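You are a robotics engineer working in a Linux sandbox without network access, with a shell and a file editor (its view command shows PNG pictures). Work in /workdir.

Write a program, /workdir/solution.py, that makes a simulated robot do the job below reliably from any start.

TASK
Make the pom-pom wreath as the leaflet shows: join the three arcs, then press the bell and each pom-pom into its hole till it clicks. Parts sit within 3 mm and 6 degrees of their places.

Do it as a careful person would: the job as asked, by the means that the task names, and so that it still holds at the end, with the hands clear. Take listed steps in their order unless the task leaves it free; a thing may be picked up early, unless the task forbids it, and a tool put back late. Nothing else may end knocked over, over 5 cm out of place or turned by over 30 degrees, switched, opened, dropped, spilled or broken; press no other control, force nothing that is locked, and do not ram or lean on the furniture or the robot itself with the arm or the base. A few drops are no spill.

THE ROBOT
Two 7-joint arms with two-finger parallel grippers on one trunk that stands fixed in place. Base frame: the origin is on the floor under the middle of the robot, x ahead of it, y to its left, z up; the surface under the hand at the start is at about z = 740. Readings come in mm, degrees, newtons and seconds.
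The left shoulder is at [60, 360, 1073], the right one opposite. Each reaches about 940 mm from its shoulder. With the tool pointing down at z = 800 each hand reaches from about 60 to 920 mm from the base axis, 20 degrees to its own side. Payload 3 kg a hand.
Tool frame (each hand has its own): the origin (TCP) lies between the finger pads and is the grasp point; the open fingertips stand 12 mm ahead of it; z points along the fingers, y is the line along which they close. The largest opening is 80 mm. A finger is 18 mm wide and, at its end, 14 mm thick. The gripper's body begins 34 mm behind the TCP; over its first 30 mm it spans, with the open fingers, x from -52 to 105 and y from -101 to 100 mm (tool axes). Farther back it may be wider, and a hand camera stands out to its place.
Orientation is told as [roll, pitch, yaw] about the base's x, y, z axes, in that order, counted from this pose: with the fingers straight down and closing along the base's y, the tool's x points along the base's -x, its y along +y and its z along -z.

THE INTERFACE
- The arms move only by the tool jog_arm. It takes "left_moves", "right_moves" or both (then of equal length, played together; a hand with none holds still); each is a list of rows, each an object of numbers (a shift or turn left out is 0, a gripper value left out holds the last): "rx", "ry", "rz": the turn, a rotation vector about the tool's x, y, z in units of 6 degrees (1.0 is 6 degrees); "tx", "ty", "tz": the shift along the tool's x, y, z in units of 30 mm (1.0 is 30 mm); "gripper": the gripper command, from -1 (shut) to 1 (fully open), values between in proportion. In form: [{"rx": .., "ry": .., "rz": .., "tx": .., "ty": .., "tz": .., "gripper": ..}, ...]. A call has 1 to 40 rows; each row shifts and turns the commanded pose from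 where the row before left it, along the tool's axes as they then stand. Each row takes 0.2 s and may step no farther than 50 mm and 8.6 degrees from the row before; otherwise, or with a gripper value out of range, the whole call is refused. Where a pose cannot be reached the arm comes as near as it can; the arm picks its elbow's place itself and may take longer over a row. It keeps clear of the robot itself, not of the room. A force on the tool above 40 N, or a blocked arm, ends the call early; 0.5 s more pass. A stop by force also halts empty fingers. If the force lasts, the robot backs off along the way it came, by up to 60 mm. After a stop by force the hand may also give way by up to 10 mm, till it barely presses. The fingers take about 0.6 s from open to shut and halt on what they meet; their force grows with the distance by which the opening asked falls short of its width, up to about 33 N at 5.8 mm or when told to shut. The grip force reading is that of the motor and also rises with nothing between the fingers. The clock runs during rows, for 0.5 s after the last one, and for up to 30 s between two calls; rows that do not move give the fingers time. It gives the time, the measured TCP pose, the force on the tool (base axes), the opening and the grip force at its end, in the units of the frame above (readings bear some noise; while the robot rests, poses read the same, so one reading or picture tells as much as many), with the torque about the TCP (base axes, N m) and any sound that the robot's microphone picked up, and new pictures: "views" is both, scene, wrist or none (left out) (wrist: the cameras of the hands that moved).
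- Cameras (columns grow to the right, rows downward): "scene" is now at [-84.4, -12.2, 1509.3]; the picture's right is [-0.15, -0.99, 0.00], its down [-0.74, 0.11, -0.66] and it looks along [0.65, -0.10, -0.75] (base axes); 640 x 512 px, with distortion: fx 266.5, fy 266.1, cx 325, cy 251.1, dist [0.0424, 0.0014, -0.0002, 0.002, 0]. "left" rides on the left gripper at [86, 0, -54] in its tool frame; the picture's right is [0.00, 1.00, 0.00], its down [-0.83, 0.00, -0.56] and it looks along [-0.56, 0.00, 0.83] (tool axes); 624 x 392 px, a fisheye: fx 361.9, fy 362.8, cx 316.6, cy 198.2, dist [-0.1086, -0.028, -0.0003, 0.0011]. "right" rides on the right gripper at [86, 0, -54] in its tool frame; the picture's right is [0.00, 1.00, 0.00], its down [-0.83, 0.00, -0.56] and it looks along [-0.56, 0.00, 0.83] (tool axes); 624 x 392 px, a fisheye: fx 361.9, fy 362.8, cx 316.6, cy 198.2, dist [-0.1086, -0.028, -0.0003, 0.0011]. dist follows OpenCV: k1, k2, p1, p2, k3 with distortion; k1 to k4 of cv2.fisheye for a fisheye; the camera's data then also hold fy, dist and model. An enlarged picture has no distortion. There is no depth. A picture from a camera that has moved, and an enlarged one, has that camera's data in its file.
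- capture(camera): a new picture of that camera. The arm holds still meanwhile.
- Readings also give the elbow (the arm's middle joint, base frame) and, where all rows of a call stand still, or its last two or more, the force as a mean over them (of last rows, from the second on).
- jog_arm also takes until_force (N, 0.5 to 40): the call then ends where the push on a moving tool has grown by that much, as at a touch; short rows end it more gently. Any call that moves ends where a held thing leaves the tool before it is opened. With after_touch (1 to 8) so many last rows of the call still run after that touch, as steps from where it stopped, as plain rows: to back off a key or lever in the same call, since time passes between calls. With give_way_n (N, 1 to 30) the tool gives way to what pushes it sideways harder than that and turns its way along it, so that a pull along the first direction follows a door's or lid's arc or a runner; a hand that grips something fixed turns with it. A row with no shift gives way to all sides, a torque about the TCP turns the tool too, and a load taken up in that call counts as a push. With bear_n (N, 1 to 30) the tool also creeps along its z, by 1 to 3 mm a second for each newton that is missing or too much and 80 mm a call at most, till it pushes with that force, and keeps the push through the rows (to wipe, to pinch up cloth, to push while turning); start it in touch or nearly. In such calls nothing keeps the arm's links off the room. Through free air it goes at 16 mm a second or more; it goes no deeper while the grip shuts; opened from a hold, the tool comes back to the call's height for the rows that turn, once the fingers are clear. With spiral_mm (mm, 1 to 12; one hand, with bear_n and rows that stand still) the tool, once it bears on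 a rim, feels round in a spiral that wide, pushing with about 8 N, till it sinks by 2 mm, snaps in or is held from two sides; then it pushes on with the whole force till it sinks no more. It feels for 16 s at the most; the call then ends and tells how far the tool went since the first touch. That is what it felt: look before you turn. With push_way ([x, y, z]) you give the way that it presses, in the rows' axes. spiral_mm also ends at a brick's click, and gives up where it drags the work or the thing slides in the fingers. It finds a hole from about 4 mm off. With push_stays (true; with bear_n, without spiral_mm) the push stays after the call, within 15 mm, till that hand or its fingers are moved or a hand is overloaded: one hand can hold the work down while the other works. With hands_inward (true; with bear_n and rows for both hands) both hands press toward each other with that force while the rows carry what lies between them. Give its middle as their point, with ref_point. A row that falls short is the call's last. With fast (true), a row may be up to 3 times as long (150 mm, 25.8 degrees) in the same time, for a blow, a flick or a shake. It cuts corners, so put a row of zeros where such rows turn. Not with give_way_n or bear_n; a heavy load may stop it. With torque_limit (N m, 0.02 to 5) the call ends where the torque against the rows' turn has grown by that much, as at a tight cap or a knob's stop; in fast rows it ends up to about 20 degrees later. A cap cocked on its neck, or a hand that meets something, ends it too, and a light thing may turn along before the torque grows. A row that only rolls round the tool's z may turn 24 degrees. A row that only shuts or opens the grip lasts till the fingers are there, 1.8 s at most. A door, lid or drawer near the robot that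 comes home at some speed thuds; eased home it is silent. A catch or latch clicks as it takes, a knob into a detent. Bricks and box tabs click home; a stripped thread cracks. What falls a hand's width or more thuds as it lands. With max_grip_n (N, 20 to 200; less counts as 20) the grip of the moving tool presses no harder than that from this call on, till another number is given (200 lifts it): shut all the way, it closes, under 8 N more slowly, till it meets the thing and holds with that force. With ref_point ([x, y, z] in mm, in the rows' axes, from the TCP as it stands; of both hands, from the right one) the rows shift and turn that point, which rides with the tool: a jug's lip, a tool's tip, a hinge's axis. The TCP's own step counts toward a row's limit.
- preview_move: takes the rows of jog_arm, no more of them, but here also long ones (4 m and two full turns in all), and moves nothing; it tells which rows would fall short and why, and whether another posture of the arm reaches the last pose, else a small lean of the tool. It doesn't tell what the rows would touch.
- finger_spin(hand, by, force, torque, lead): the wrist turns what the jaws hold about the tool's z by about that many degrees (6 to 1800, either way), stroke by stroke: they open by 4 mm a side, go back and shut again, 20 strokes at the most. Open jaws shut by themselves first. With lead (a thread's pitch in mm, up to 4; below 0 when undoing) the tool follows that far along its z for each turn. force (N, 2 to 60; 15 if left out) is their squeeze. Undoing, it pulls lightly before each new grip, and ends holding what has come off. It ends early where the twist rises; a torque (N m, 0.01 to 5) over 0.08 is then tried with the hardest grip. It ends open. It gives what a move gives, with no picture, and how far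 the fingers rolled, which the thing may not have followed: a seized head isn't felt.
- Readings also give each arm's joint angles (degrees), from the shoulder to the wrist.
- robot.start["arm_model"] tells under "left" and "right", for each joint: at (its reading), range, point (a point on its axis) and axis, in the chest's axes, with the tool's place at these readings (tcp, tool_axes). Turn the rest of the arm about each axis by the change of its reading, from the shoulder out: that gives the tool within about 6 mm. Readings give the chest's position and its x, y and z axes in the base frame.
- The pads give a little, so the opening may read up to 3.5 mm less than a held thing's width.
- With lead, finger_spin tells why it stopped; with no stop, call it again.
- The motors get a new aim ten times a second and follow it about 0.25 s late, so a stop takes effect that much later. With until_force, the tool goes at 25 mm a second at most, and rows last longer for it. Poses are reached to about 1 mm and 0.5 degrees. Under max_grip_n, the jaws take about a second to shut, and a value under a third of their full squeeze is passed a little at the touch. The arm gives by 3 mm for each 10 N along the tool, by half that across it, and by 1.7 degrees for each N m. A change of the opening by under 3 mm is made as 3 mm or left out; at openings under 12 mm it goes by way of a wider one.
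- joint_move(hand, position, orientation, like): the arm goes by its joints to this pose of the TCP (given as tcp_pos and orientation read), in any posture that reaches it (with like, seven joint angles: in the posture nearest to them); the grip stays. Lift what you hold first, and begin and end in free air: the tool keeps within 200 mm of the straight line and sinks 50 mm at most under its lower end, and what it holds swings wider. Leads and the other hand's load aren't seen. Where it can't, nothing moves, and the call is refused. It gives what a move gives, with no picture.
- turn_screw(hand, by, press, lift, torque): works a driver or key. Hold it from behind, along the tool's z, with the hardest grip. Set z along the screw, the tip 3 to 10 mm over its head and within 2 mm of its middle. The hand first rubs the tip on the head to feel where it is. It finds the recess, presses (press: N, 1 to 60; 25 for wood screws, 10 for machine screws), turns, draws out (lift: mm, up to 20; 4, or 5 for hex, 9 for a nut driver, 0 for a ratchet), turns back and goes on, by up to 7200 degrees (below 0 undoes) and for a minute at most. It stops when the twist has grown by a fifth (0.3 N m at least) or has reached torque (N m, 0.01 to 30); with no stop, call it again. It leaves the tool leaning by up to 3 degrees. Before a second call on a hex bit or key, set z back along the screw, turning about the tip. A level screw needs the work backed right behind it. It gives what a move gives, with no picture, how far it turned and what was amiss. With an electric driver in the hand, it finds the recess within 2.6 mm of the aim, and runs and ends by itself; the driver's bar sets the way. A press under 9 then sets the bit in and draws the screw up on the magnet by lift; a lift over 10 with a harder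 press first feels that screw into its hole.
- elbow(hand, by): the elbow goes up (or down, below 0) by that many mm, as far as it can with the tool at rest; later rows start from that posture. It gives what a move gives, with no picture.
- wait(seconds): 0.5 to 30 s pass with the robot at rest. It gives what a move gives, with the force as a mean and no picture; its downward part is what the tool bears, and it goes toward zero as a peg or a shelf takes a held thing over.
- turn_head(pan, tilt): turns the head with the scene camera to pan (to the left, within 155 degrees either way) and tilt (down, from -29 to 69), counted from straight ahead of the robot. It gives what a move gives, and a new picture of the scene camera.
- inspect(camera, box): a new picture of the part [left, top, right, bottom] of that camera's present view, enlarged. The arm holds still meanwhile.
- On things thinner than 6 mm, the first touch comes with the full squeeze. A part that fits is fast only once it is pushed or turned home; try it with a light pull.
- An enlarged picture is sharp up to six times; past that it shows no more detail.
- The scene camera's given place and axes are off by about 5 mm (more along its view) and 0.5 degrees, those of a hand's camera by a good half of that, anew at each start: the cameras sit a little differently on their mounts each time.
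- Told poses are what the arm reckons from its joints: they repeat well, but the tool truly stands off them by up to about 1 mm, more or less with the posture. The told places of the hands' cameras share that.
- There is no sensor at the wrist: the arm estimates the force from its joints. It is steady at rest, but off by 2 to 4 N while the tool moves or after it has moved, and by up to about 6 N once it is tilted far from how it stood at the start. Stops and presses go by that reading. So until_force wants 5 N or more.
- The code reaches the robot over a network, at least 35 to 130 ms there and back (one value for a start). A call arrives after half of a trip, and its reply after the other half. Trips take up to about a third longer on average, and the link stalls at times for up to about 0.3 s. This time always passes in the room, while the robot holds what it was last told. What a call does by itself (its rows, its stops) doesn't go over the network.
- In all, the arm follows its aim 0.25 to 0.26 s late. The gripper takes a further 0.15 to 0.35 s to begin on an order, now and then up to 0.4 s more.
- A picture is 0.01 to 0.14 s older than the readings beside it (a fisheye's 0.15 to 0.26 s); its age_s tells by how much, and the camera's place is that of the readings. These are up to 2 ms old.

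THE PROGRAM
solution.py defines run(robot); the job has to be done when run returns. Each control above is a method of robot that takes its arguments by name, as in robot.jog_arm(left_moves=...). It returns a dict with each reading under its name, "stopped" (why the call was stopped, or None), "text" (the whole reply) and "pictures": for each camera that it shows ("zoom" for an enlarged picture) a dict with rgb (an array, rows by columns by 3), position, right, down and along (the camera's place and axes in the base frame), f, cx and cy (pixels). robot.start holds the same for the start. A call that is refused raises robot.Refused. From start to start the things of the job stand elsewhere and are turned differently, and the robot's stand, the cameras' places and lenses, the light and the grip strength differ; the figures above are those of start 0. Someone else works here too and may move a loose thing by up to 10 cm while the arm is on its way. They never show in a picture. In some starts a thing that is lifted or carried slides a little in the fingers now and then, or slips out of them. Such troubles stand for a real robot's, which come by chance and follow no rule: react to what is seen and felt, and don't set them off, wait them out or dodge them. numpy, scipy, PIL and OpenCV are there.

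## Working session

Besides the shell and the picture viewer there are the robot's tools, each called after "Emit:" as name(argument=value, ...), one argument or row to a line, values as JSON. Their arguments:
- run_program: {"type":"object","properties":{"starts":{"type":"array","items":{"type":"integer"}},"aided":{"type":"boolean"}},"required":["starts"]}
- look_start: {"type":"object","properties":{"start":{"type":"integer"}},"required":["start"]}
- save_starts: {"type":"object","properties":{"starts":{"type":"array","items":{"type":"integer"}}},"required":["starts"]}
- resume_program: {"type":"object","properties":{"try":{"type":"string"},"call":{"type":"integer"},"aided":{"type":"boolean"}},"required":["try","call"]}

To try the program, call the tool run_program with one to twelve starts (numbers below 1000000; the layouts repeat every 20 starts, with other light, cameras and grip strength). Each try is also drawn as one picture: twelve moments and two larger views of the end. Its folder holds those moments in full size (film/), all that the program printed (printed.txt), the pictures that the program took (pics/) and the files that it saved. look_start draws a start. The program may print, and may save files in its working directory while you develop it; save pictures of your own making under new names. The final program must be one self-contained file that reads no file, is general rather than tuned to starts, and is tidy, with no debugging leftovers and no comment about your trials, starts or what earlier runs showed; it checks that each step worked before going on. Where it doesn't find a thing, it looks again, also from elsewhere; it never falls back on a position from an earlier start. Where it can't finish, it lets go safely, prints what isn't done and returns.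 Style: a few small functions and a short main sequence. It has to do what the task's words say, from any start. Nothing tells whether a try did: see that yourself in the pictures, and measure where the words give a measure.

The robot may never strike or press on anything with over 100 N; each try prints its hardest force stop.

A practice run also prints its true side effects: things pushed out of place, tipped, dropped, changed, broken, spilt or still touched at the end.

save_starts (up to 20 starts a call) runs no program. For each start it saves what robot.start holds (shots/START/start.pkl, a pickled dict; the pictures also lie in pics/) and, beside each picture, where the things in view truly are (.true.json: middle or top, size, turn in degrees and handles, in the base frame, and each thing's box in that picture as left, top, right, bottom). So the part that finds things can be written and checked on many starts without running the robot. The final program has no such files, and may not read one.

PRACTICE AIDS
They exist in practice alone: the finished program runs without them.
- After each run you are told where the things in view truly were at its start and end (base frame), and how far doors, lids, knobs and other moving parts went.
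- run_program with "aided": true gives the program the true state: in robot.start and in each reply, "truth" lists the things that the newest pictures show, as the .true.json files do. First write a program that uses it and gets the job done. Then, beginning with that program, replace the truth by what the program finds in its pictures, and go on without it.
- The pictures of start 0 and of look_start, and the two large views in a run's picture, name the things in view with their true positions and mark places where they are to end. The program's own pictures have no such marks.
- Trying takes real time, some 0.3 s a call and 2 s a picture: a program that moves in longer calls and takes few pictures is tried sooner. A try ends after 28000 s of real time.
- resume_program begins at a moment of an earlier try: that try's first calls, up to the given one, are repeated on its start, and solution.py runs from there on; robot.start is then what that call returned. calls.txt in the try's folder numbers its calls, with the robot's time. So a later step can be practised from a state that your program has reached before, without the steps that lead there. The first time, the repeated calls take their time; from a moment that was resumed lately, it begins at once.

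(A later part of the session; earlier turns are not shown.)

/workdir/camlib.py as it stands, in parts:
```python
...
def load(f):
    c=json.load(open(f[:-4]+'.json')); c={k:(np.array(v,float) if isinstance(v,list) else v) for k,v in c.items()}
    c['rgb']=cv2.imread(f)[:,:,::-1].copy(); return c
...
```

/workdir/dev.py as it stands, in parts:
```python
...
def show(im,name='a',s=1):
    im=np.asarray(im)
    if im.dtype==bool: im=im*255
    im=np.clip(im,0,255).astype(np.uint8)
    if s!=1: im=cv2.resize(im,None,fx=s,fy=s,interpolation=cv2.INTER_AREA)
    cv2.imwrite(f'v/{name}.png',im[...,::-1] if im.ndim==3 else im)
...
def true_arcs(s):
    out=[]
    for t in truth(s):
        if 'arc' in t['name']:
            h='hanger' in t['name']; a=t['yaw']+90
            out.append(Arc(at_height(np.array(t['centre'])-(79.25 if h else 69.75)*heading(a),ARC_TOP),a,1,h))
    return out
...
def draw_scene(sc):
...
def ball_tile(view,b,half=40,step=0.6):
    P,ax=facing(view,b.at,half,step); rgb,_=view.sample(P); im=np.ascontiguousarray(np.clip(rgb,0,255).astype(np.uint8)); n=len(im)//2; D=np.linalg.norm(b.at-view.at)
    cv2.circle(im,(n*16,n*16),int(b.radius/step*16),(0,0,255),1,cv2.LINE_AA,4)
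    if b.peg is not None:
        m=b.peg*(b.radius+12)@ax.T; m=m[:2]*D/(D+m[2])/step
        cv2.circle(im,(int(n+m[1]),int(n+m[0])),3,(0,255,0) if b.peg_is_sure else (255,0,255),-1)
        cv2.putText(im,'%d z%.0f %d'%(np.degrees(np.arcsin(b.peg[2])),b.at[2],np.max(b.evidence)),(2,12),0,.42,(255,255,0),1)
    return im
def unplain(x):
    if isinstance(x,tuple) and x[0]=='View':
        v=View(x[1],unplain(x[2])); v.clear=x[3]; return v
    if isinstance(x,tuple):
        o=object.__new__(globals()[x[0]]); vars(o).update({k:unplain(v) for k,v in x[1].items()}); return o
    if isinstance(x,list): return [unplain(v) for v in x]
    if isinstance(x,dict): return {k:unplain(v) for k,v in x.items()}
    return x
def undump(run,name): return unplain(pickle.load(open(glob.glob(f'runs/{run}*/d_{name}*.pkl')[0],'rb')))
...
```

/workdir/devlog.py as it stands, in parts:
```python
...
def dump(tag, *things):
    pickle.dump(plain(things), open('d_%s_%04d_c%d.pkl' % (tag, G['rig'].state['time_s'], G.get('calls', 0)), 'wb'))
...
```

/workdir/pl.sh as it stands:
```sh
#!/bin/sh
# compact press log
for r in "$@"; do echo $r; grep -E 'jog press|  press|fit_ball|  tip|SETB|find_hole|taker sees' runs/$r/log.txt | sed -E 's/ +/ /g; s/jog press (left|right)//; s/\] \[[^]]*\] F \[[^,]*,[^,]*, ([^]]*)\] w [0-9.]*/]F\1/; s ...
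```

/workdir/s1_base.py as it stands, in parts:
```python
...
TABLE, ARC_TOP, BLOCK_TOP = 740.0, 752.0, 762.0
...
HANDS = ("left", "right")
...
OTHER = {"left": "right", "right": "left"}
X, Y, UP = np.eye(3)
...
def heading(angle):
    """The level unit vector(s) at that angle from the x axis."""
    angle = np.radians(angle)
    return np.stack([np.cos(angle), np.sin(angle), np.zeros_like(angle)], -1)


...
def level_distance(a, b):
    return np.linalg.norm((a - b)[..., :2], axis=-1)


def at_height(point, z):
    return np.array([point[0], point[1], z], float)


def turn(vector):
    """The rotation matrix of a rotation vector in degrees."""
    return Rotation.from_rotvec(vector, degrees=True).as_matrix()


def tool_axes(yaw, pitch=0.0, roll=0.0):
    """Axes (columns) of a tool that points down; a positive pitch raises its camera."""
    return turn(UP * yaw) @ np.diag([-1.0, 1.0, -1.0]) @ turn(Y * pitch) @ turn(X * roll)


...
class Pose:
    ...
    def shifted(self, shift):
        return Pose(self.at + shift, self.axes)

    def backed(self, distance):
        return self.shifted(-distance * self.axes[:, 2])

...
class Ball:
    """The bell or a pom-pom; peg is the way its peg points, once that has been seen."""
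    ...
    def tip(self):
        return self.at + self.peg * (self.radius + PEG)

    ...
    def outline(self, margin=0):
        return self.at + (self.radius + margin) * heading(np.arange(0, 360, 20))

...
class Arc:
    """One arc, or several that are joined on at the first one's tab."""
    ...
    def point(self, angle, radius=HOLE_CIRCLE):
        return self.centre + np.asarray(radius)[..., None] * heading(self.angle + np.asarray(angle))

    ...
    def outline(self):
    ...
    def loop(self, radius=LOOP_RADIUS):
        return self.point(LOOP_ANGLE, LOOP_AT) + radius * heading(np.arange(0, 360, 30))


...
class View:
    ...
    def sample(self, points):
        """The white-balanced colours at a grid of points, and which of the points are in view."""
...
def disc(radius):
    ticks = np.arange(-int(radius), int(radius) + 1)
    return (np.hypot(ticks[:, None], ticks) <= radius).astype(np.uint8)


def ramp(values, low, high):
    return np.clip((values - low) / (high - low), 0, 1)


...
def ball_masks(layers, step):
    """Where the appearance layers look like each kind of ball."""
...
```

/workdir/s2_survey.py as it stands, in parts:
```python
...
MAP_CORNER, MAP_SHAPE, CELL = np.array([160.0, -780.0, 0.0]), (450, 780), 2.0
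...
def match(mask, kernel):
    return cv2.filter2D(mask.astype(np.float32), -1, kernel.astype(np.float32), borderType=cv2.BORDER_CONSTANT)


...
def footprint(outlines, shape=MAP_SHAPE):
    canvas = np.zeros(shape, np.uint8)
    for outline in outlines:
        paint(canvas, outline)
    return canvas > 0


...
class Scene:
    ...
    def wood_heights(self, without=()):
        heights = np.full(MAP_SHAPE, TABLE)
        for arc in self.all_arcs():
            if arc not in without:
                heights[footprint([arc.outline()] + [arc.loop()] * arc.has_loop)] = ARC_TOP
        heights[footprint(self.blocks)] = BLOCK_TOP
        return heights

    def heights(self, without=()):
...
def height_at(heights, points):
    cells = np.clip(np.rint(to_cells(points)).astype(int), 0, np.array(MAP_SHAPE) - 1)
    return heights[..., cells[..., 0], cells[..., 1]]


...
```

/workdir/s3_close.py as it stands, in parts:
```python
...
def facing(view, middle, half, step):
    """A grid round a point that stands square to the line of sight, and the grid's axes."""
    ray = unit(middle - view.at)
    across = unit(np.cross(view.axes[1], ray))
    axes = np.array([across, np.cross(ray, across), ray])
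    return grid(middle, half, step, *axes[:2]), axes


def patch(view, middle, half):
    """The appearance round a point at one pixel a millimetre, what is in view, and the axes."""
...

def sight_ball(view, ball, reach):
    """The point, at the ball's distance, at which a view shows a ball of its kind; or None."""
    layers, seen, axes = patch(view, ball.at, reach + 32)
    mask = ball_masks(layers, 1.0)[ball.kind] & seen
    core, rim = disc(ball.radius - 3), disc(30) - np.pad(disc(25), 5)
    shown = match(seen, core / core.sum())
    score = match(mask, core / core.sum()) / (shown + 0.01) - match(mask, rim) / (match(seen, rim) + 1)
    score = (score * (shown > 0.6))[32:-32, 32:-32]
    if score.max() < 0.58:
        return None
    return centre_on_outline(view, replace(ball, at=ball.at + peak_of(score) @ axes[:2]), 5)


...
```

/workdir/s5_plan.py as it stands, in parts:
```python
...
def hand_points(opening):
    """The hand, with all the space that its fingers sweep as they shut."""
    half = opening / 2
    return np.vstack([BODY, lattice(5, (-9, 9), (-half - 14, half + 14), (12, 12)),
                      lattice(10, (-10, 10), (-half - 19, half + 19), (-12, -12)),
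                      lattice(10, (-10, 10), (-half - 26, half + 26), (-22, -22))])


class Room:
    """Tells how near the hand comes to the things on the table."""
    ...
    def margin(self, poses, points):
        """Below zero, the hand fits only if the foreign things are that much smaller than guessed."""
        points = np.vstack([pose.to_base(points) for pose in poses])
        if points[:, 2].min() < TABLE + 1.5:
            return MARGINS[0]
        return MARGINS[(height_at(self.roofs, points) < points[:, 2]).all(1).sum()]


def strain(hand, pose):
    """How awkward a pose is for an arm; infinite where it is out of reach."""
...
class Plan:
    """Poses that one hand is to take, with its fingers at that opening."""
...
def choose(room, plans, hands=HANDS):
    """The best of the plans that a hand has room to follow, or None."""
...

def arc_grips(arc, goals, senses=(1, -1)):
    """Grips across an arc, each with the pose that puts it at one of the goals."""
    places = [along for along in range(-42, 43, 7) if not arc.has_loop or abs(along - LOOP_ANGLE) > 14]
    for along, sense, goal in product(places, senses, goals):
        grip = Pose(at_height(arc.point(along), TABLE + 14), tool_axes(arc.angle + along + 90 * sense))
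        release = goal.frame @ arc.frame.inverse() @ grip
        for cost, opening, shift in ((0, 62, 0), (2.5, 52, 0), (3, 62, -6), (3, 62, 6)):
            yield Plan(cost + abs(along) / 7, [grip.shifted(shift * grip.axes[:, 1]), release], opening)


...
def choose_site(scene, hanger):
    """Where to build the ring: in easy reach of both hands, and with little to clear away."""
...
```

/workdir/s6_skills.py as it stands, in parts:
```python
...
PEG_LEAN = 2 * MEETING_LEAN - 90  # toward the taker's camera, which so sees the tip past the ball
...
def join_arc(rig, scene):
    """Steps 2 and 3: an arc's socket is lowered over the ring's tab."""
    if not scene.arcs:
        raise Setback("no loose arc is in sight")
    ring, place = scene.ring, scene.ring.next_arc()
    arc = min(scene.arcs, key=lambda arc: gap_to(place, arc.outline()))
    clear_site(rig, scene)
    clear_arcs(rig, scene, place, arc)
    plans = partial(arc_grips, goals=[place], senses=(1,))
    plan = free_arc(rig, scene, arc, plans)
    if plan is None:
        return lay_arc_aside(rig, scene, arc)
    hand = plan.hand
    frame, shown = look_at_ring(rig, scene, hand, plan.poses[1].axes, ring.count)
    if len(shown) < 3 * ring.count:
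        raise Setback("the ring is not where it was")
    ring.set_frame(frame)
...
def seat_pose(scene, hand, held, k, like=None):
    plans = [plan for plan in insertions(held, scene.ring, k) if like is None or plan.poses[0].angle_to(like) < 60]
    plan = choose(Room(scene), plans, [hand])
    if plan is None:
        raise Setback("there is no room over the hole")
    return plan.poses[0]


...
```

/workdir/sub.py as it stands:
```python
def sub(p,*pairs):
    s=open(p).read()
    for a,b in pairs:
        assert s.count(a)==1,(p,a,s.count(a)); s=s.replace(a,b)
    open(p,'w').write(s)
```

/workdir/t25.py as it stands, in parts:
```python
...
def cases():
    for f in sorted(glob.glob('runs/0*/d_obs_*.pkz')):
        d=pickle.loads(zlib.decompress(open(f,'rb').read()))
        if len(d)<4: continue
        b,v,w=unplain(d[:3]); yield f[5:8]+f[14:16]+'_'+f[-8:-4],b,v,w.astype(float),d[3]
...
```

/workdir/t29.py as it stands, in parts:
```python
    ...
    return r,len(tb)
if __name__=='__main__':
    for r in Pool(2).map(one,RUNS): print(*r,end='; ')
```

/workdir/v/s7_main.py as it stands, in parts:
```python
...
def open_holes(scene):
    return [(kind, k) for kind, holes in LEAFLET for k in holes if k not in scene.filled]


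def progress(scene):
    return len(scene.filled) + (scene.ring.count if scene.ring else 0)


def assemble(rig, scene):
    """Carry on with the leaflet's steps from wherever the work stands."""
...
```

```bash
cd /workdir && grep -nE 'survey|SETB|fit_ball white|aside|observe white False' runs/030_start59/log.txt | cut -c1-250 | sed -n '1p;12,200p' | tail -52
```

```text
191:1065.9 c548 SETBACK the white pom-pom is not where it was seen ['fit_ball', 'lay_ball_aside']
193:1098.8 c563 survey [([434.0, -24.0], 147, 3, True)] w860,-40
194:1098.8 c563 fit_ball white 11
195:1098.8 c563  aside white [860.5 -40.5 760.8] el 32 True
196:1098.8 c563  aside white [860.5 -40.5 760.8] el 32 True
197:1098.8 c563  aside white [860.5 -40.5 760.8] el 32 True
198:1098.8 c563  aside white [860.5 -40.5 760.8] el 32 True
199:1098.8 c563  aside white [860.5 -40.5 760.8] el 32 True
200:1098.8 c563  aside white [860.5 -40.5 760.8] el 32 True
201:1098.8 c563  aside white [860.5 -40.5 760.8] el 32 True
202:1098.8 c563  aside white [860.5 -40.5 760.8] el 32 True
203:1098.8 c563 SETBACK the peg of a white pom-pom cannot be reached ['fit_ball']
205:1135.9 c576 survey [([434.0, -22.0], 147, 3, True)] w802,-15?
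206:1135.9 c576 fit_ball white 11
208:1149.7 c578  aside white [801.6 -14.9 760.8] el -26 True
209:1153.2 c580   observe white False [801.6 -14.9 760.8] moved [0. 0. 0.] peg -174 el -26 turned 0 True 556
210:1153.2 c580 SETBACK the white pom-pom is not where it was seen ['fit_ball', 'lay_ball_aside']
212:1189.0 c596 survey [([434.0, -22.0], 147, 3, True)] w802,-15?
213:1189.0 c596 fit_ball white 11
215:1202.2 c598  aside white [801.6 -14.6 760.7] el -26 True
216:1205.7 c600   observe white False [801.6 -14.6 760.7] moved [0. 0. 0.] peg -174 el -26 turned 0 True 577
217:1205.7 c600 SETBACK the white pom-pom is not where it was seen ['fit_ball', 'lay_ball_aside']
219:1238.6 c616 survey [([434.0, -24.0], 147, 3, True)] w802,-15?
220:1238.6 c616 fit_ball white 11
222:1254.0 c619  aside white [801.2 -14.8 760.9] el -28 True
223:1257.5 c621   observe white False [801.2 -14.8 760.9] moved [0. 0. 0.] peg -174 el -28 turned 0 True 622
224:1257.5 c621 SETBACK the white pom-pom is not where it was seen ['fit_ball', 'lay_ball_aside']
226:1293.5 c637 survey [([434.0, -22.0], 147, 3, True)] w802,-15
227:1293.5 c637 fit_ball white 11
228:1293.5 c637  aside white [802.9 -15.5 760.3] el 14 True
229:1308.1 c639   observe white False [802.9 -15.5 760.3] moved [0. 0. 0.] peg 6 el 14 turned 0 True 200
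230:1308.1 c639 SETBACK the white pom-pom is not where it was seen ['fit_ball', 'lay_ball_aside']
232:1342.4 c655 survey [([434.0, -24.0], 147, 3, True)] w802,-15?
233:1342.4 c655 fit_ball white 11
235:1355.7 c657  aside white [801.4 -15.  760.8] el -29 True
236:1359.0 c659   observe white False [801.4 -15.  760.8] moved [0. 0. 0.] peg -174 el -29 turned 0 True 574
237:1359.0 c659 SETBACK the white pom-pom is not where it was seen ['fit_ball', 'lay_ball_aside']
239:1393.3 c674 survey [([434.0, -22.0], 147, 3, True)] w802,-15?
240:1393.3 c674 fit_ball white 11
243:1412.9 c678  aside white [801.6 -14.7 760.8] el -26 True
244:1416.2 c680   observe white False [801.6 -14.7 760.8] moved [0. 0. 0.] peg -174 el -26 turned 0 True 593
245:1416.2 c680 SETBACK the white pom-pom is not where it was seen ['fit_ball', 'lay_ball_aside']
247:1449.0 c695 survey [([434.0, -22.0], 147, 3, True)] w802,-15?
248:1449.0 c695 fit_ball white 11
250:1462.0 c697  aside white [801.4 -14.6 760.9] el -26 True
251:1465.4 c699   observe white False [801.4 -14.6 760.9] moved [0. 0. 0.] peg -174 el -26 turned 0 True 578
252:1465.4 c699 SETBACK the white pom-pom is not where it was seen ['fit_ball', 'lay_ball_aside']
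254:1498.1 c715 survey [([434.0, -24.0], 147, 3, True)] w802,-15?
255:1498.1 c715 fit_ball white 11
257:1511.9 c717  aside white [801.2 -14.6 760.9] el -26 True
258:1515.3 c719   observe white False [801.2 -14.6 760.9] moved [0. 0. 0.] peg -174 el -26 turned 0 True 589
259:1515.3 c719 SETBACK the white pom-pom is not where it was seen ['fit_ball', 'lay_ball_aside']
```

View /workdir/v/a.png

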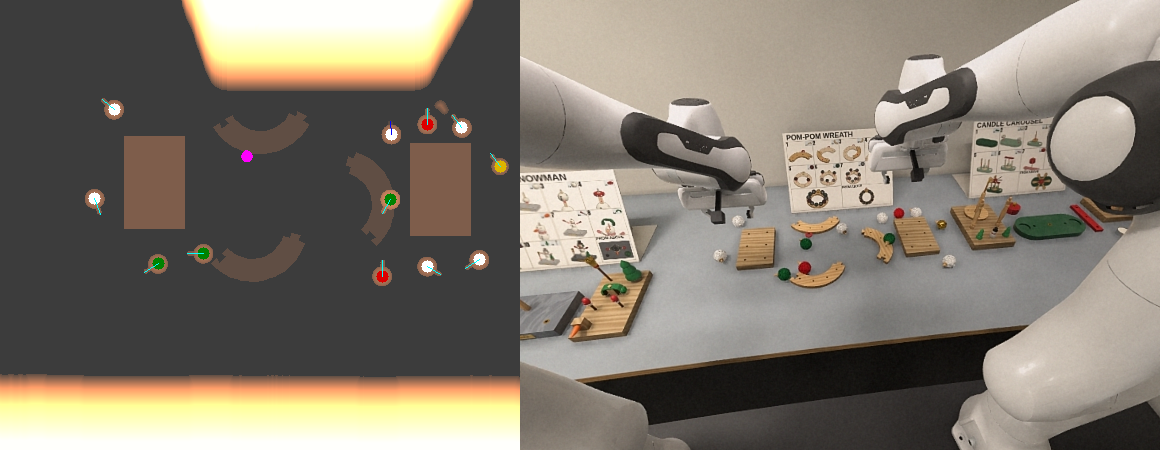

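```bash
cd /workdir && cat > t38.py <<'E'
from dev import *
import zlib
def cases(pat):
    for f in sorted(glob.glob(pat)):
        d=pickle.loads(zlib.decompress(open(f,'rb').read()))
        if len(d)<4: continue
        b,v,w=unplain(d[:3]); yield f[5:8]+f[14:16]+'_'+f[-8:-4],b,v,w.astype(float),d[3]
def masks(layers,step=1.0):
    warm, red, bright, rough = layers
    levels = np.clip(128 + 100 * bright, 0, 255).astype(np.uint8)
    glare = levels > cv2.medianBlur(levels, 2 * int(50 / step) + 1) + 18.0
    pale = (warm < 0.27) & (abs(red) < 0.12) & (bright > np.where(rough > 0.025, -0.7, -0.2))
    return [pale & (rough > 0.008) & ((warm > 0.02) | glare), pale & ((warm > 0.03) | glare), pale & (rough > 0.02), (warm < 0.27) & (abs(red) < 0.12)&(rough > 0.02)]
def score(mask,seen):
    mask=mask&seen
    core, rim = disc(17), disc(30) - np.pad(disc(25), 5)
    shown = match(seen, core / core.sum())
    s = match(mask, core / core.sum()) / (shown + 0.01) - match(mask, rim) / (match(seen, rim) + 1)
    return (s * (shown > 0.6))[32:-32, 32:-32].max()
if __name__=='__main__':
    R=[]
    for n,b,v,w,t in cases('runs/0*/d_obs_*.pkz'):
        if b.kind!='white': continue
        layers,seen,axes=patch(v,b.at,62); M=masks(layers); S=[score(m,seen) for m in M]
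        im=np.vstack([ball_tile(v,b,62,1.0)]+[np.dstack([M[0]*255,M[1]*255,M[2]*255]).astype(np.uint8)]); cv2.putText(im,n,(2,120),0,.4,(255,0,0),1); cv2.putText(im,' '.join('%d'%(100*s) for s in S),(2,245),0,.4,(255,255,0),1)
        R.append((min(S[:3]),S,bool(t),im))
    R.sort(key=lambda r:r[0]); print(len(R),np.sort([r[1] for r in R if r[2]],axis=0)[:8].T)
    T=[r[3] for r in R[:27]]; show(np.vstack([np.hstack(T[i:i+9]) for i in range(0,27,9)]))
E
python3 t38.py
```

```text
182 [[0.74 0.78 0.8  0.8  0.84 0.85 0.91 0.91]
 [0.68 0.77 0.77 0.82 0.85 0.86 0.87 0.92]
 [0.68 0.7  0.71 0.73 0.73 0.74 0.75 0.76]
 [0.67 0.67 0.68 0.69 0.7  0.73 0.73 0.73]]
```

View /workdir/v/a.png

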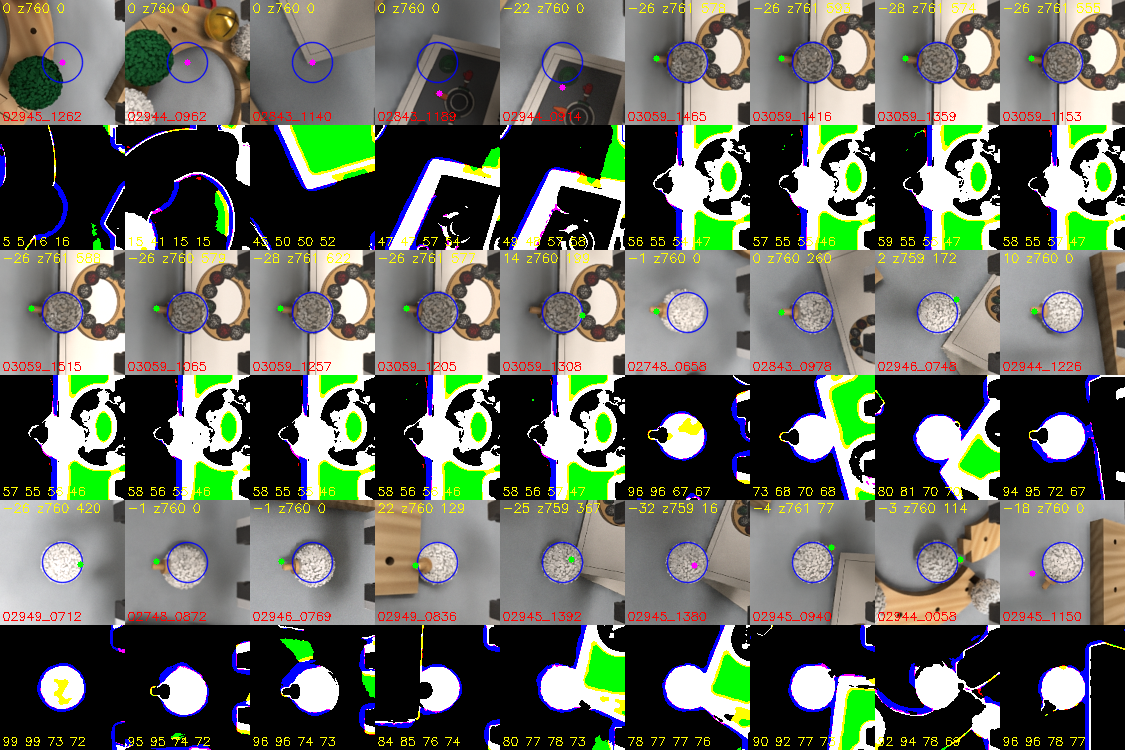

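```bash
cd /workdir && cat > t39.py <<'E'
from t38 import *
def speckle(view,middle,half):
    plane,axes=facing(view,middle,half,0.5)
    logs = cv2.GaussianBlur(np.log(view.sample(plane)[0].mean(-1) + 10), (0, 0), 0.6)
    return np.sqrt(abs(cv2.cornerMinEigenVal(logs, 5)))[::2,::2]
R=[]
for n,b,v,w,t in cases('runs/0*/d_obs_*.pkz'):
    if b.kind!='white': continue
    layers,seen,axes=patch(v,b.at,62); M=masks(layers); sp=speckle(v,b.at,62)
    core=np.pad(disc(14),48)>0
    S=[score(M[1],seen)]+[score(M[1]&(sp>th),seen) for th in (0.002,0.004,0.006)]+[score(M[1]*ramp(sp/np.percentile(sp[M[1]&seen] if (M[1]&seen).any() else sp,85),.2,.5)>.5,seen)]
    im=np.vstack([ball_tile(v,b,62,1.0),np.dstack([np.clip(sp*12000,0,255)]*2+[M[1]*120]).astype(np.uint8)]); cv2.putText(im,n,(2,120),0,.4,(255,0,0),1); cv2.putText(im,' '.join('%d'%(100*s) for s in S),(2,245),0,.4,(255,255,255),1)
    R.append((min(S),S,bool(t),im,np.percentile(sp[core],[10,50]),np.median(sp[seen])))
R.sort(key=lambda r:r[0]); print(len(R),np.sort([r[1] for r in R if r[2]],axis=0)[:8].T); print(np.sort([r[4]*1000 for r in R if r[2]],axis=0)[[0,1,2,5,10,50,-1]].T, np.percentile([r[5]*1000 for r in R],[5,50,95]))
T=[r[3] for r in R[:27]]; show(np.vstack([np.hstack(T[i:i+9]) for i in range(0,27,9)]))
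E
python3 t39.py
```

```text
182 [[0.68 0.77 0.77 0.82 0.85 0.86 0.87 0.92]
 [0.68 0.77 0.77 0.82 0.85 0.86 0.89 0.92]
 [0.68 0.77 0.77 0.82 0.85 0.86 0.92 0.92]
 [0.74 0.77 0.78 0.82 0.85 0.86 0.92 0.92]
 [0.78 0.81 0.84 0.86 0.86 0.87 0.87 0.87]]
[[  4.54  15.24  17.61  19.68  22.43  32.52  78.41]
 [ 28.03  32.31  36.59  38.74  42.13  58.85 131.45]] [2.79 4.83 9.28]
```

View /workdir/v/a.png

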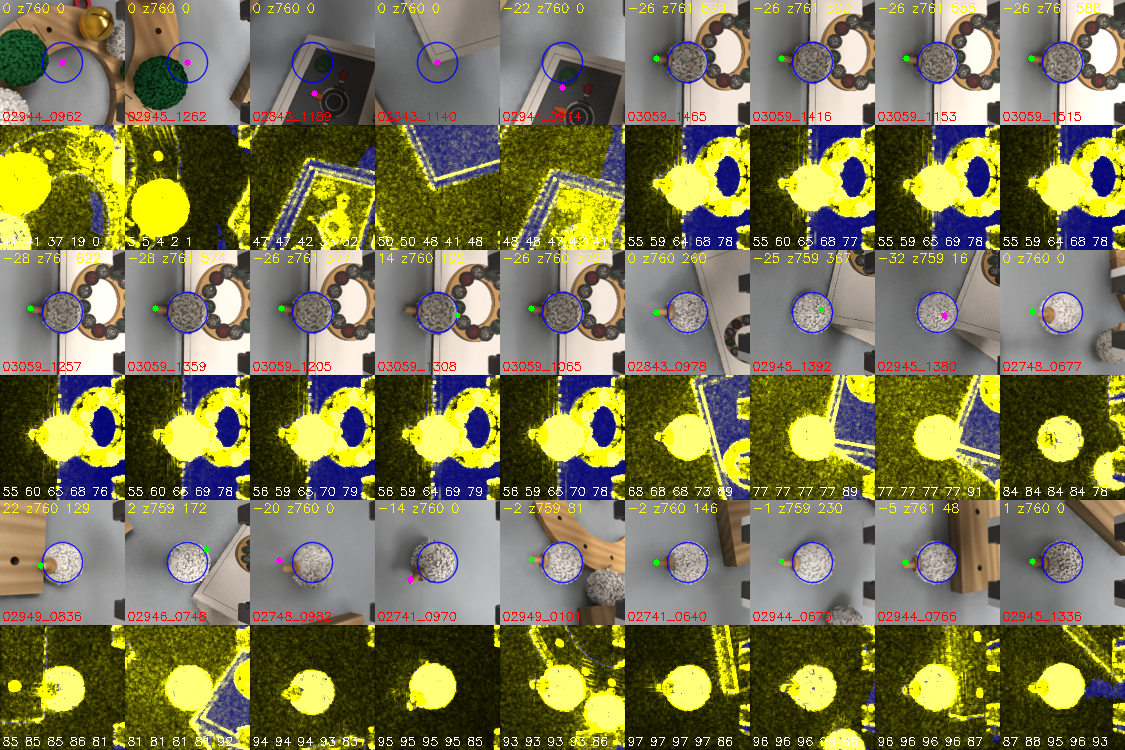

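```bash
cd /workdir && python3 - <<'E'
from sub import sub
sub('s3_close.py',('''def sight_ball(view, ball, reach):
    """The point, at the ball's distance, at which a view shows a ball of its kind; or None."""
    layers, seen, axes = patch(view, ball.at, reach + 32)
    mask = ball_masks(layers, 1.0)[ball.kind] & seen
    core, rim = disc(ball.radius - 3), disc(30) - np.pad(disc(25), 5)
    shown = match(seen, core / core.sum())
    score = match(mask, core / core.sum()) / (shown + 0.01) - match(mask, rim) / (match(seen, rim) + 1)
    score = (score * (shown > 0.6))[32:-32, 32:-32]
''','''def speckles(view, plane):
    """How speckled a view is on a fine grid; edges and lines count for little."""
    logs = cv2.GaussianBlur(np.log(view.sample(plane)[0].mean(-1) + 10), (0, 0), 0.6)
    return np.sqrt(abs(cv2.cornerMinEigenVal(logs, 5)))


def sight_ball(view, ball, reach):
    """The point, at the ball's distance, at which a view shows a ball of its kind; or None."""
    layers, seen, axes = patch(view, ball.at, reach + 32)
    masks = [ball_masks(layers, 1.0)[ball.kind] & seen]
    if ball.kind == "white":  # from near by, its speckles tell it from paper
        masks.append(masks[0] & (speckles(view, facing(view, ball.at, reach + 32, 0.5)[0])[::2, ::2] > 0.014))
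    core, rim = disc(ball.radius - 3), disc(30) - np.pad(disc(25), 5)
    shown = match(seen, core / core.sum())
    scores = [match(mask, core / core.sum()) / (shown + 0.01) - match(mask, rim) / (match(seen, rim) + 1)
              for mask in masks]
    score = max(((score * (shown > 0.6))[32:-32, 32:-32] for score in scores), key=np.max)
'''),
('''    logs = cv2.GaussianBlur(np.log(view.sample(plane)[0].mean(-1) + 10), (0, 0), 0.6)
    speckle = np.sqrt(abs(cv2.cornerMinEigenVal(logs, 5)))
''','''    speckle = speckles(view, plane)
'''))
sub('s5_plan.py',('''def arc_grips(arc, goals, senses=(1, -1)):
    """Grips across an arc, each with the pose that puts it at one of the goals."""
''','''def arc_grips(arc, goals, senses=(1, -1), pitches=(0, 12, -12, 24, -24)):
    """Grips across an arc, each with the pose that puts it at one of the goals; a leaning hand reaches farther."""
'''),
('''    for along, sense, goal in product(places, senses, goals):
        grip = Pose(at_height(arc.point(along), TABLE + 14), tool_axes(arc.angle + along + 90 * sense))
''','''    for along, sense, pitch, goal in product(places, senses, pitches, goals):
        z = TABLE + 14 + abs(pitch) / 10
        grip = Pose(at_height(arc.point(along), z), tool_axes(arc.angle + along + 90 * sense, pitch))
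'''),
('''            yield Plan(cost + abs(along) / 7, [grip.shifted(shift * grip.axes[:, 1]), release], opening)''',
'''            poses = [grip.shifted(shift * grip.axes[:, 1]), release]
            yield Plan(cost + abs(along) / 7 + abs(pitch) / 2, poses, opening)'''))
sub('s6_skills.py',('goals=[place], senses=(1,))','goals=[place], senses=(1,), pitches=(0,))'))
E
cat > t40.py <<'E'
from t38 import *
bad=0
for n,b,v,w,t in cases('runs/0*/d_obs_*.pkz'):
    if b.kind!='white': continue
    p=sight_ball(v,b,30)
    if p is None or not t or np.linalg.norm(p-b.at)>5: print(n,bool(t),None if p is None else (p-b.at).round(1),end='; ')
sc,c=undump('030_start53','scene_02'); h=[a for a in sc.arcs if a.has_loop][0]; site=choose_site(sc,h); t0=time.time()
p=choose(Room(sc,[h]),arc_grips(h,[site])); print('\n',time.time()-t0,p.hand,p.cost,p.opening,[(q.at,q.axes[:,2]) for q in p.poses])
E
python3 t40.py; grep -B7 'shut to 0' runs/030_start59/log.txt | cut -c1-200;  grep -A2 'shut to 0' runs/030_start59/log.txt | cut -c1-250; grep -B3 -A2 'not where' runs/030_start54/log.txt | cut -c1-200; for r in runs/030*; do echo -n "${r#runs/}: "; awk '/  tip (left|right)/{h=substr($4,1,1); n=0} /  press False/{n++} /  press True/{printf "%s%d ",h,n} /  tip /{if(open)printf "x "; open=1} /  press True/{open=0}' $r/log.txt; echo; done
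```

```text
02741_1092 True [-3.8  2.3 -2.5]; 02748_0234 True [2.  7.7 5.3]; 02748_0658 True [-4.7  2.3 -3.1]; 02748_0872 True [-1.9  5.5 -2.2]; 02748_0912 True [-4.1  2.4 -2.9]; 02748_0932 True [ 2.   4.3 -2.8]; 02840_0852 True [ 5.4 -0.5  3.3]; 02842_1037 True [  3.9 -12.6  -0.2]; 02843_1140 False None; 02843_1189 False None; 02944_0914 False None; 02944_0962 False None; 02945_1262 False None; 02949_0656 True [ 1.4  4.4 -2.1]; 02949_0699 True [ 3.5 -3.3  3. ]; 02949_0898 True [ 0.4  6.8 -2.6]; 02950_0986 True [-7.6 17.9  2.3]; 02951_0856 True [-4.4 11.5  1.4]; 03054_0871 False [ 1.3 -0.1  0.8]; 03054_0888 False [ 3.4  3.3 -1.1]; 03056_0626 False [-0.2  1.   0.6]; 03056_0645 False [-0.3  0.7  0.4]; 03056_0664 False [0.2 1.3 0.8]; 03056_0806 False [1.1 0.9 0.4]; 03059_1065 False [-0.5 -0.  -0.8]; 03059_1153 False [-0.7  0.1 -1.1]; 03059_1205 False [-0.6 -0.4 -0.9]; 03059_1257 False [-0.5 -0.1 -0.8]; 03059_1308 False [-0.9  0.7 -1.3]; 03059_1359 False [-0.7  0.1 -1.1]; 03059_1416 False [-0.5  0.  -0.8]; 03059_1465 False [-0.7 -0.4 -1.1]; 03059_1515 False [-0.5 -0.3 -0.8]; 
 0.10269308090209961 right 3.5555539617853125 62 [(array([774.01,  -4.63, 756.4 ]), array([-0.01,  0.41, -0.91])), (array([393.79, -84.  , 756.4 ]), array([-0.2 ,  0.35, -0.91]))]
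   0.0 c0 stand_clear
  27.5 c13 survey [([636.0, -121.0], 14, 1, True), ([634.0, -208.0], 272, 1, False), ([469.0, -8.0], 18, 1, False)] b611,-520 r527,127 r792,-500 g488,-93 g507,-444 g840,204 w495,-380 w671,-338 w704,12
  27.5 c13 lay_hanger
  27.5 c13 site [430. -20. 752.] 150
  27.5 c13  aside green [488.7 -93.9 759.5] el 3 True
  54.3 c16   observe green True [488.5 -94.2 759.7] moved [-0.1 -0.3  0.2] peg -35 el 3 turned 1 True 903
  59.9 c20 SETBACK the fingers shut to 0 mm, not to 40 ['lay_hanger', 'lay_ball_aside', 'grasp']
  59.9 c20 SETBACK the fingers shut to 0 mm, not to 40 ['lay_hanger', 'lay_ball_aside', 'grasp']
  59.9 c20 stand_clear
  94.0 c35 survey [([636.0, -121.0], 14, 1, True), ([632.0, -208.0], 272, 1, False), ([469.0, -8.0], 18, 1, False)] b611,-521 r527,127 r792,-500 g470,-37 g840,204 g507,-445 w495,-380 w670,-338 w704,119 w721,45 w793,-421 w801,-16?
 403.5 c216   press True yaw -15
 406.7 c219 fit_ball green 2
 417.1 c223   observe green False [ 537.4 -185.7  759.4] moved [0. 0. 0.] peg -104 el 2 turned 0 True 242
 417.1 c223 SETBACK the green pom-pom is not where it was seen ['fit_ball']
 417.1 c223 stand_clear
 448.8 c238 survey [([470.0, -20.0], 30, 3, True)] g458,-194 g577,379 g772,362 w437,189 w532,-280 w590,-417 w639,4 w678,43 w841,-356
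030_start52: l3 l0 r1 l0 r1 r1 l0 r0 r1 r0 l0 l0 
030_start53: 
030_start54: l0 r0 l2 r0 r0 l0 r1 l0 l0 l0 l0 r0 
030_start55: l0 r0 x r0 l0 l0 l0 r0 l1 l0 l0 l0 l0 
030_start56: l0 r0 l0 r0 r0 l0 l0 l0 r0 l0 l0 r0 
030_start57: l0 l0 l1 l0 r0 l0 l0 l0 l1 r0 r0 r0 
030_start58: l1 r0 l0 r0 l0 r0 r0 l0 r1 l0 r0 l0 
030_start59: l0 l0 l0 l0 l0 x l0 l0 r0 l0 l0 r0 
```

```bash
cd /workdir && ./pl.sh 030_start52 030_start54 030_start55 030_start57 030_start58| grep -E 'False|^030' | cut -c1-420
```

```text
030_start52
162.4 c79 bell 0: taker sees [ 1.8 -0.1 1.1] left off [0.4 1. 0.4] [ 2 3 4 8 9 10 11] mv[ 1.1 -0.3 0.1] [ 1. -1.5 8.2]F12.9 =False; [ 0.2 -0.3 9.4]F14.7 =False; [ 0.4 -0.2 5.6]F7.2 [ 0.5 -0.6 4.1]F17.0 [ 0.7 -1.1 3.8]F23.1 [ 0.8 -1.7 3.4]F26.8 [ 0.9 -2. 3.3]F30.8 =False; [-0.6 -0.6 3.3]F3.7 [-0.4 -0.6 2. ]F11.9 [ 0.4 -1.2 -1.9]F13.6 ['snap'] =True;
308.3 c166 red 8: taker sees [0.2 0. 0.3] right off [-0.5 -0. -0.5] [ 0 4 5 7 10 11] mv[0.1 0.2 1. ] [0.7 1. 8.3]F12.7 =False; [0.7 0.4 4.9]F4.3 [ 0.5 0.1 -0.7]F6.1 ['snap'] =True;
446.7 c239 green 6: taker sees [-0.8 0. -0. ] right off [-0.9 -0.2 -0.9] [1 4 5 7] mv[-3.3 -2.1 0.5] [0.6 0.8 8.5]F20.2 =False; [0.2 0.8 4.8]F5.6 [ 0.5 0.6 -0.9]F9.2 ['snap'] =True;
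511.5 c277 green 10: taker sees [-0.4 0. 0.4] right off [-0.9 1. -0.8] [1 3 7 8] mv[0.8 0.4 0.5] [0.8 0.5 8.6]F5.2 =False; [-0.3 -0.1 5.3]F5.5 [0.1 0.1 0.2]F5.2 ['snap'] =True;
662.9 c367 white 5: taker sees [-0.8 0.1 0.7] right off [ 0.6 -0.4 0.6] [ 5 9 11] mv[-0.1 -1.2 0.5] [1. 0.9 8.3]F11.9 =False; [ 0. -0.1 4.3]F6.1 [ 0.4 0.8 -0.8]F6.4 ['snap'] =True;
030_start54
297.2 c160 red 8: taker sees [ 0.6 -0.2 1.1] left off [ 0.2 -0.6 0.2] [ 0 1 3 8 9 10] mv[ 0.7 -0.3 0.7] [ 0.8 -0.6 8.5]F12.9 =False; [ 0.9 -0.2 8.9]F13.4 =False; [0.2 0.2 4.4]F5.3 [ 0.5 -0.3 2.4]F12.8 [ 0.5 -0.4 -1.1]F17.0 ['snap'] =True;
611.0 c326 white 1: taker sees [-1.1 -0.1 -1.3] right off [0.6 0.5 0.6] [ 1 5 11] mv[ 0.6 0.6 -0. ] [1. 1.2 8.1]F13.8 =False; [-0.1 0.3 5.1]F5.3 [0.2 0.7 3.1]F12.5 [ 0.3 0.5 -0.8]F17.0 ['snap'] =True;
030_start55
871.1 c420 white 3: taker sees [ 2.7 -0. 0. ] left off [0.5 1. 0.5] [3 7 9] mv[-0.6 -2.2 -0.9] [ 0.8 -0.5 10.1]F16.3 =False; [ 0.1 -0.4 5.8]F4.7 [-0. -0.3 2.9]F12.3 [ 0.1 -0.3 -0.7]F16.6 ['snap'] =True;
030_start57
364.7 c168 red 8: taker sees [-1.1 -0.2 1.3] left off [ 0.5 -0.1 0.4] [ 0 4 5 7 10 11] mv[-0.5 -0.4 1.3] [ 0.4 -0. 7.8]F10.8 =False; [-0.3 -0.2 4.8]F4.3 [-0.1 -0.2 -0.4]F6.1 ['snap'] =True;
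712.1 c359 white 5: taker sees [-1.3 -0.1 0.9] left off [0.8 0.2 0.7] [ 3 5 9 11] mv[-0.2 0.9 0.3] [ 0.8 -0.4 7.8]F11.8 =False; [ 0.7 -0.5 4.8]F3.5 [ 0.5 -0.3 -0.9]F7.1 ['snap'] =True;
030_start58
210.8 c109 bell 0: taker sees [ 1.1 -0.1 0.3] left off [1.4 1.1 1.4] [ 2 3 4 8 9 10 11] mv[ 0.3 -1.4 -0.3] [ 1.2 -1.5 10.1]F17.8 =False; [ 0.5 -0.1 4.7]F5.3 [ 0.8 -0.1 2.8]F14.8 [ 1.2 0.3 -1.2]F15.9 ['snap'] =True;
607.0 c343 white 5: taker sees [0.3 0.1 0.6] right off [0.2 1. 0.2] [3 5] mv[-0.2 2.4 0.3] [ 0.6 0.8 10.3]F19.2 =False; [0.4 0. 4.7]F6.5 [ 0.3 -0.1 -0.8]F6.8 ['snap'] =True;
```

```bash
cd /workdir && cat > t41.py <<'E'
# planner dry runs on disturbed layouts: python3 t41.py first last
from dev import *
import dev, copy
from multiprocessing import Pool
cv2.setNumThreads(1)
def base_scenes():
    S={}
    for f in sorted(glob.glob('v/sc_*.pkl')): S[int(f[5:7])%20]=pickle.load(open(f,'rb'))
    for r in sorted(glob.glob('runs/030*')): S[int(r[-2:])%20]=unplain(pickle.load(open(sorted(glob.glob(r+'/d_scene*'))[0],'rb')))[0]
    return S
S=base_scenes()
def layout(seed):
    g=np.random.default_rng(seed); sc=copy.deepcopy(S[seed%20]); sc.doubted=[]; sc.failed_grips=[]
    if not any(a.has_loop for a in sc.arcs):
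        h=[t for t in true_arcs(seed) if t.has_loop][0]; min(sc.arcs,key=lambda a:level_distance(a.centre,h.centre)).has_loop=True
    def on_table(p): return 300<p[:,0].min() and p[:,0].max()<920 and abs(p[:,1]).max()<600
    if seed>=20:
        for a in sc.arcs:
            if g.random()<0.6:
                for _ in range(60):
                    ang=a.angle+(g.uniform(-180,180) if g.random()<.5 else 0); m=a.point(0,70)+g.uniform(20,100)*heading(g.uniform(0,360))
                    n=Arc(m-70*heading(ang),ang,1,a.has_loop); F=footprint([n.outline()]+[n.loop()]*n.has_loop)
                    if on_table(n.outline()) and (sc.heights([a]+sc.balls)[F]<=TABLE+4).all(): a.centre,a.angle=n.centre,n.angle; break
        W=sc.wood_heights(); done=[]
        for b in sc.balls:
            for i in range(300):
                move=g.random()<0.5 or i>0
                at=b.at+move*g.uniform(0,100)*heading(g.uniform(0,360)); el=g.choice([0,0,0,0,-26,26,50]); peg=heading(g.uniform(0,360))*np.cos(np.radians(el))+UP*np.sin(np.radians(el)) if move else b.peg
                z=height_at(W,at); n=Ball(b.kind,at_height(at,z+b.radius),peg,True)
                H=np.maximum(W,sc.fixed); ring=n.at+(b.radius-2)*heading(np.arange(0,360,20))
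                if on_table(ring) and z<BLOCK_TOP and (height_at(H,ring)<=z+4).all() and height_at(H,n.tip)<n.tip[2]-1 and all(level_distance(n.at,o.at)>41 and level_distance(n.tip,o.at)>23 and level_distance(o.tip,n.at)>23 for o in done): break
            vars(b).update(vars(n)); done.append(b)
    return sc
class FakeRig:
    def __init__(s): s.p={}; s.load=dict.fromkeys(HANDS); s.n=0; s.tight=0
    def pose(s,h): return s.p[h]
    def opening(s,h): return 40
    def look(s,h): return [None]
def travel(rig,scene,hand,goal,opening=None): rig.p[hand]=goal
def look_at_ball(rig,scene,ball,hand,pose,opening): ball.peg_is_sure=True
def grasp(rig,scene,plan,thing,*a): rig.n+=1; return plan.poses[0]
def seat_ball(rig,scene,hand,held,k): seat_pose(scene,hand,held,k); return True
for n,f in dict(travel=travel,look_at_ball=look_at_ball,grasp=grasp,seat_ball=seat_ball,look_at_arc=lambda *a:None,put_down=lambda *a:None,lower_arc=lambda *a:None,let_go=lambda *a:None,
    fit_frame=lambda view,frame,count,**k:(frame,np.arange(4*count)),hand_over=lambda rig,scene,giver,held:(OTHER[giver],Ball(held.kind,0.5*UP,turn(Y*PEG_LEAN)@UP,True))).items(): setattr(dev,n,f)
def one(seed):
    sc=layout(seed); rig=FakeRig(); sb=[]; t0=time.time(); first=draw_scene(sc)
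    while open_holes(sc) and len(sb)<3 and rig.n<70:
        try: assemble(rig,sc)
        except Setback as e: sb.append((progress(sc),str(e)))
    if sb or rig.n>38:
        show(np.hstack([first[60:400,80:700],draw_scene(sc)[60:400,80:700]]),f'dry{seed}'); pickle.dump(sc,open(f'v/dry{seed}.pkl','wb'))
    return seed,rig.n,round(time.time()-t0),sb,not open_holes(sc)
if __name__=='__main__':
    seeds=range(int(sys.argv[1]),int(sys.argv[2])) if sys.argv[1]!='-' else list(map(int,sys.argv[2:]))
    N=[]
    for r in Pool(2).imap(one,seeds):
        N.append(r[1:3])
        if r[3] or r[1]>38: print(*r,flush=True)
    print('grasps',np.percentile([n[0] for n in N],[0,50,100]),'secs',np.median([n[1] for n in N]))
E
time timeout 560 python3 t41.py 0 20
```

```text
grasps [20. 23. 26.] secs 6.0
real	1m5.334s
user	2m2.878s
sys	0m2.298s
```

```bash
cd /workdir && time timeout 570 python3 t41.py 20 170
```

```text
33 2 3 [(0, 'there is no room to take hold of an arc'), (0, 'there is no room to take hold of an arc'), (0, 'there is no room to take hold of an arc')] False
153 1 2 [(0, 'there is no room to take hold of an arc'), (0, 'there is no room to take hold of an arc'), (0, 'there is no room to take hold of an arc')] False
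169 2 4 [(0, 'there is no room to take hold of an arc'), (0, 'there is no room to take hold of an arc'), (0, 'there is no room to take hold of an arc')] False
grasps [ 1. 23. 27.] secs 6.0
real	7m29.136s
user	14m44.828s
sys	0m5.390s
```

```bash
cd /workdir && python3 - <<'E'
from dev import *
show(np.vstack([cv2.imread(f'v/dry{s}.png')[...,::-1] for s in (33,153,169)]),'a',0.8)
for s in (33,153,169):
    sc=pickle.load(open(f'v/dry{s}.pkl','rb')); h=[a for a in sc.arcs if a.has_loop][0]; print(s,h.point(0),h.angle,sc.site.centre,sc.site.angle)
E
```

```text
33 [811.48   7.44 752.  ] 182.0 [470. -40. 752.] 270
153 [807.95  13.93 752.  ] 182.0 [470. -40. 752.] 210
169 [705.13 -55.53 752.  ] 182.880704369147 [410.   0. 752.] 270
```

View /workdir/v/a.png

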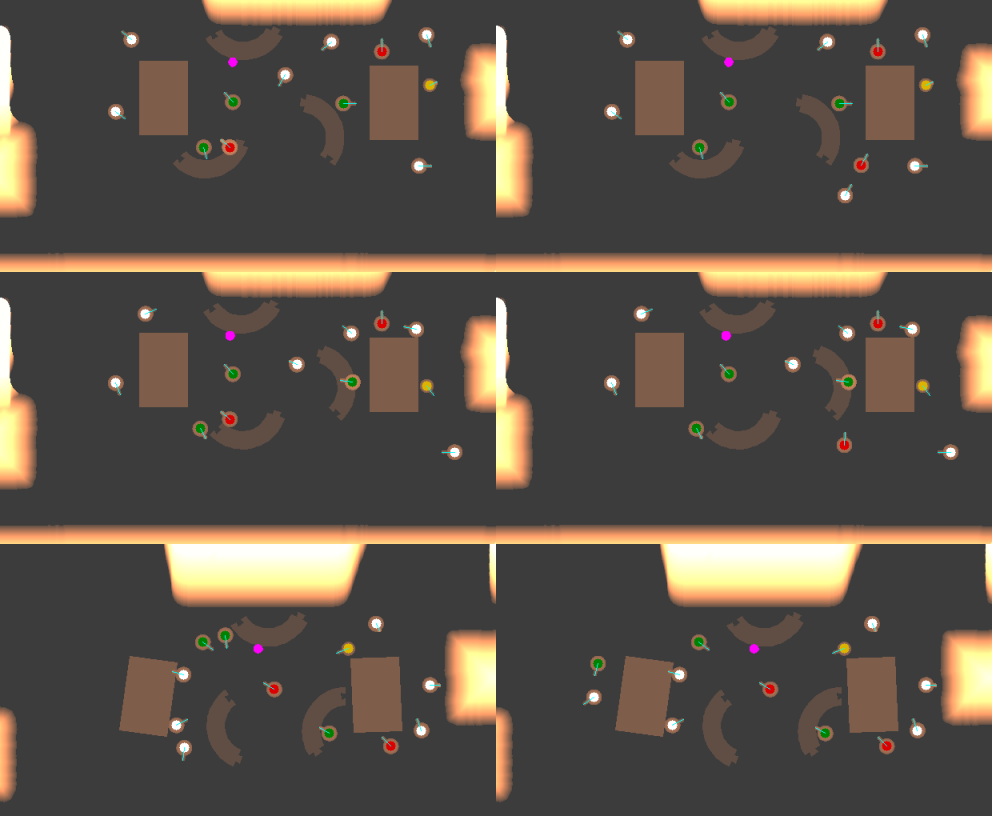

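```bash
cd /workdir && python3 - <<'E'
from dev import *
for s in (33,153,169):
    sc=pickle.load(open(f'v/dry{s}.pkl','rb')); h=[a for a in sc.arcs if a.has_loop][0]; room=Room(sc,[h]); R={}
    print(s,'foot',[MAP_CORNER[0]+2*np.argmax(sc.fixed[100:,int((h.point(0)[1]+780)/2)]>TABLE)+200],h.point(0))
    for p in arc_grips(h,[sc.site]):
        m=room.margin([p.poses[0].backed(d) for d in (0,15,40,80)],hand_points(p.opening))
        st=[min(strain(hd,q) for hd in HANDS) for q in p.poses]; both=min(sum(strain(hd,q) for q in p.poses) for hd in HANDS)
        k=(m,bool(np.isfinite(st[0])),bool(np.isfinite(both))); R[k]=R.get(k,0)+1
    print(R)
E
```

```text
33 foot [np.float64(876.0)] [811.48   7.44 752.  ]
{(-inf, False, False): 360}
153 foot [np.float64(876.0)] [807.95  13.93 752.  ]
{(-inf, False, False): 332, (-10, False, False): 28}
169 foot [np.float64(782.0)] [705.13 -55.53 752.  ]
{(-inf, True, True): 222, (-10, True, True): 136, (-inf, False, False): 2}
```

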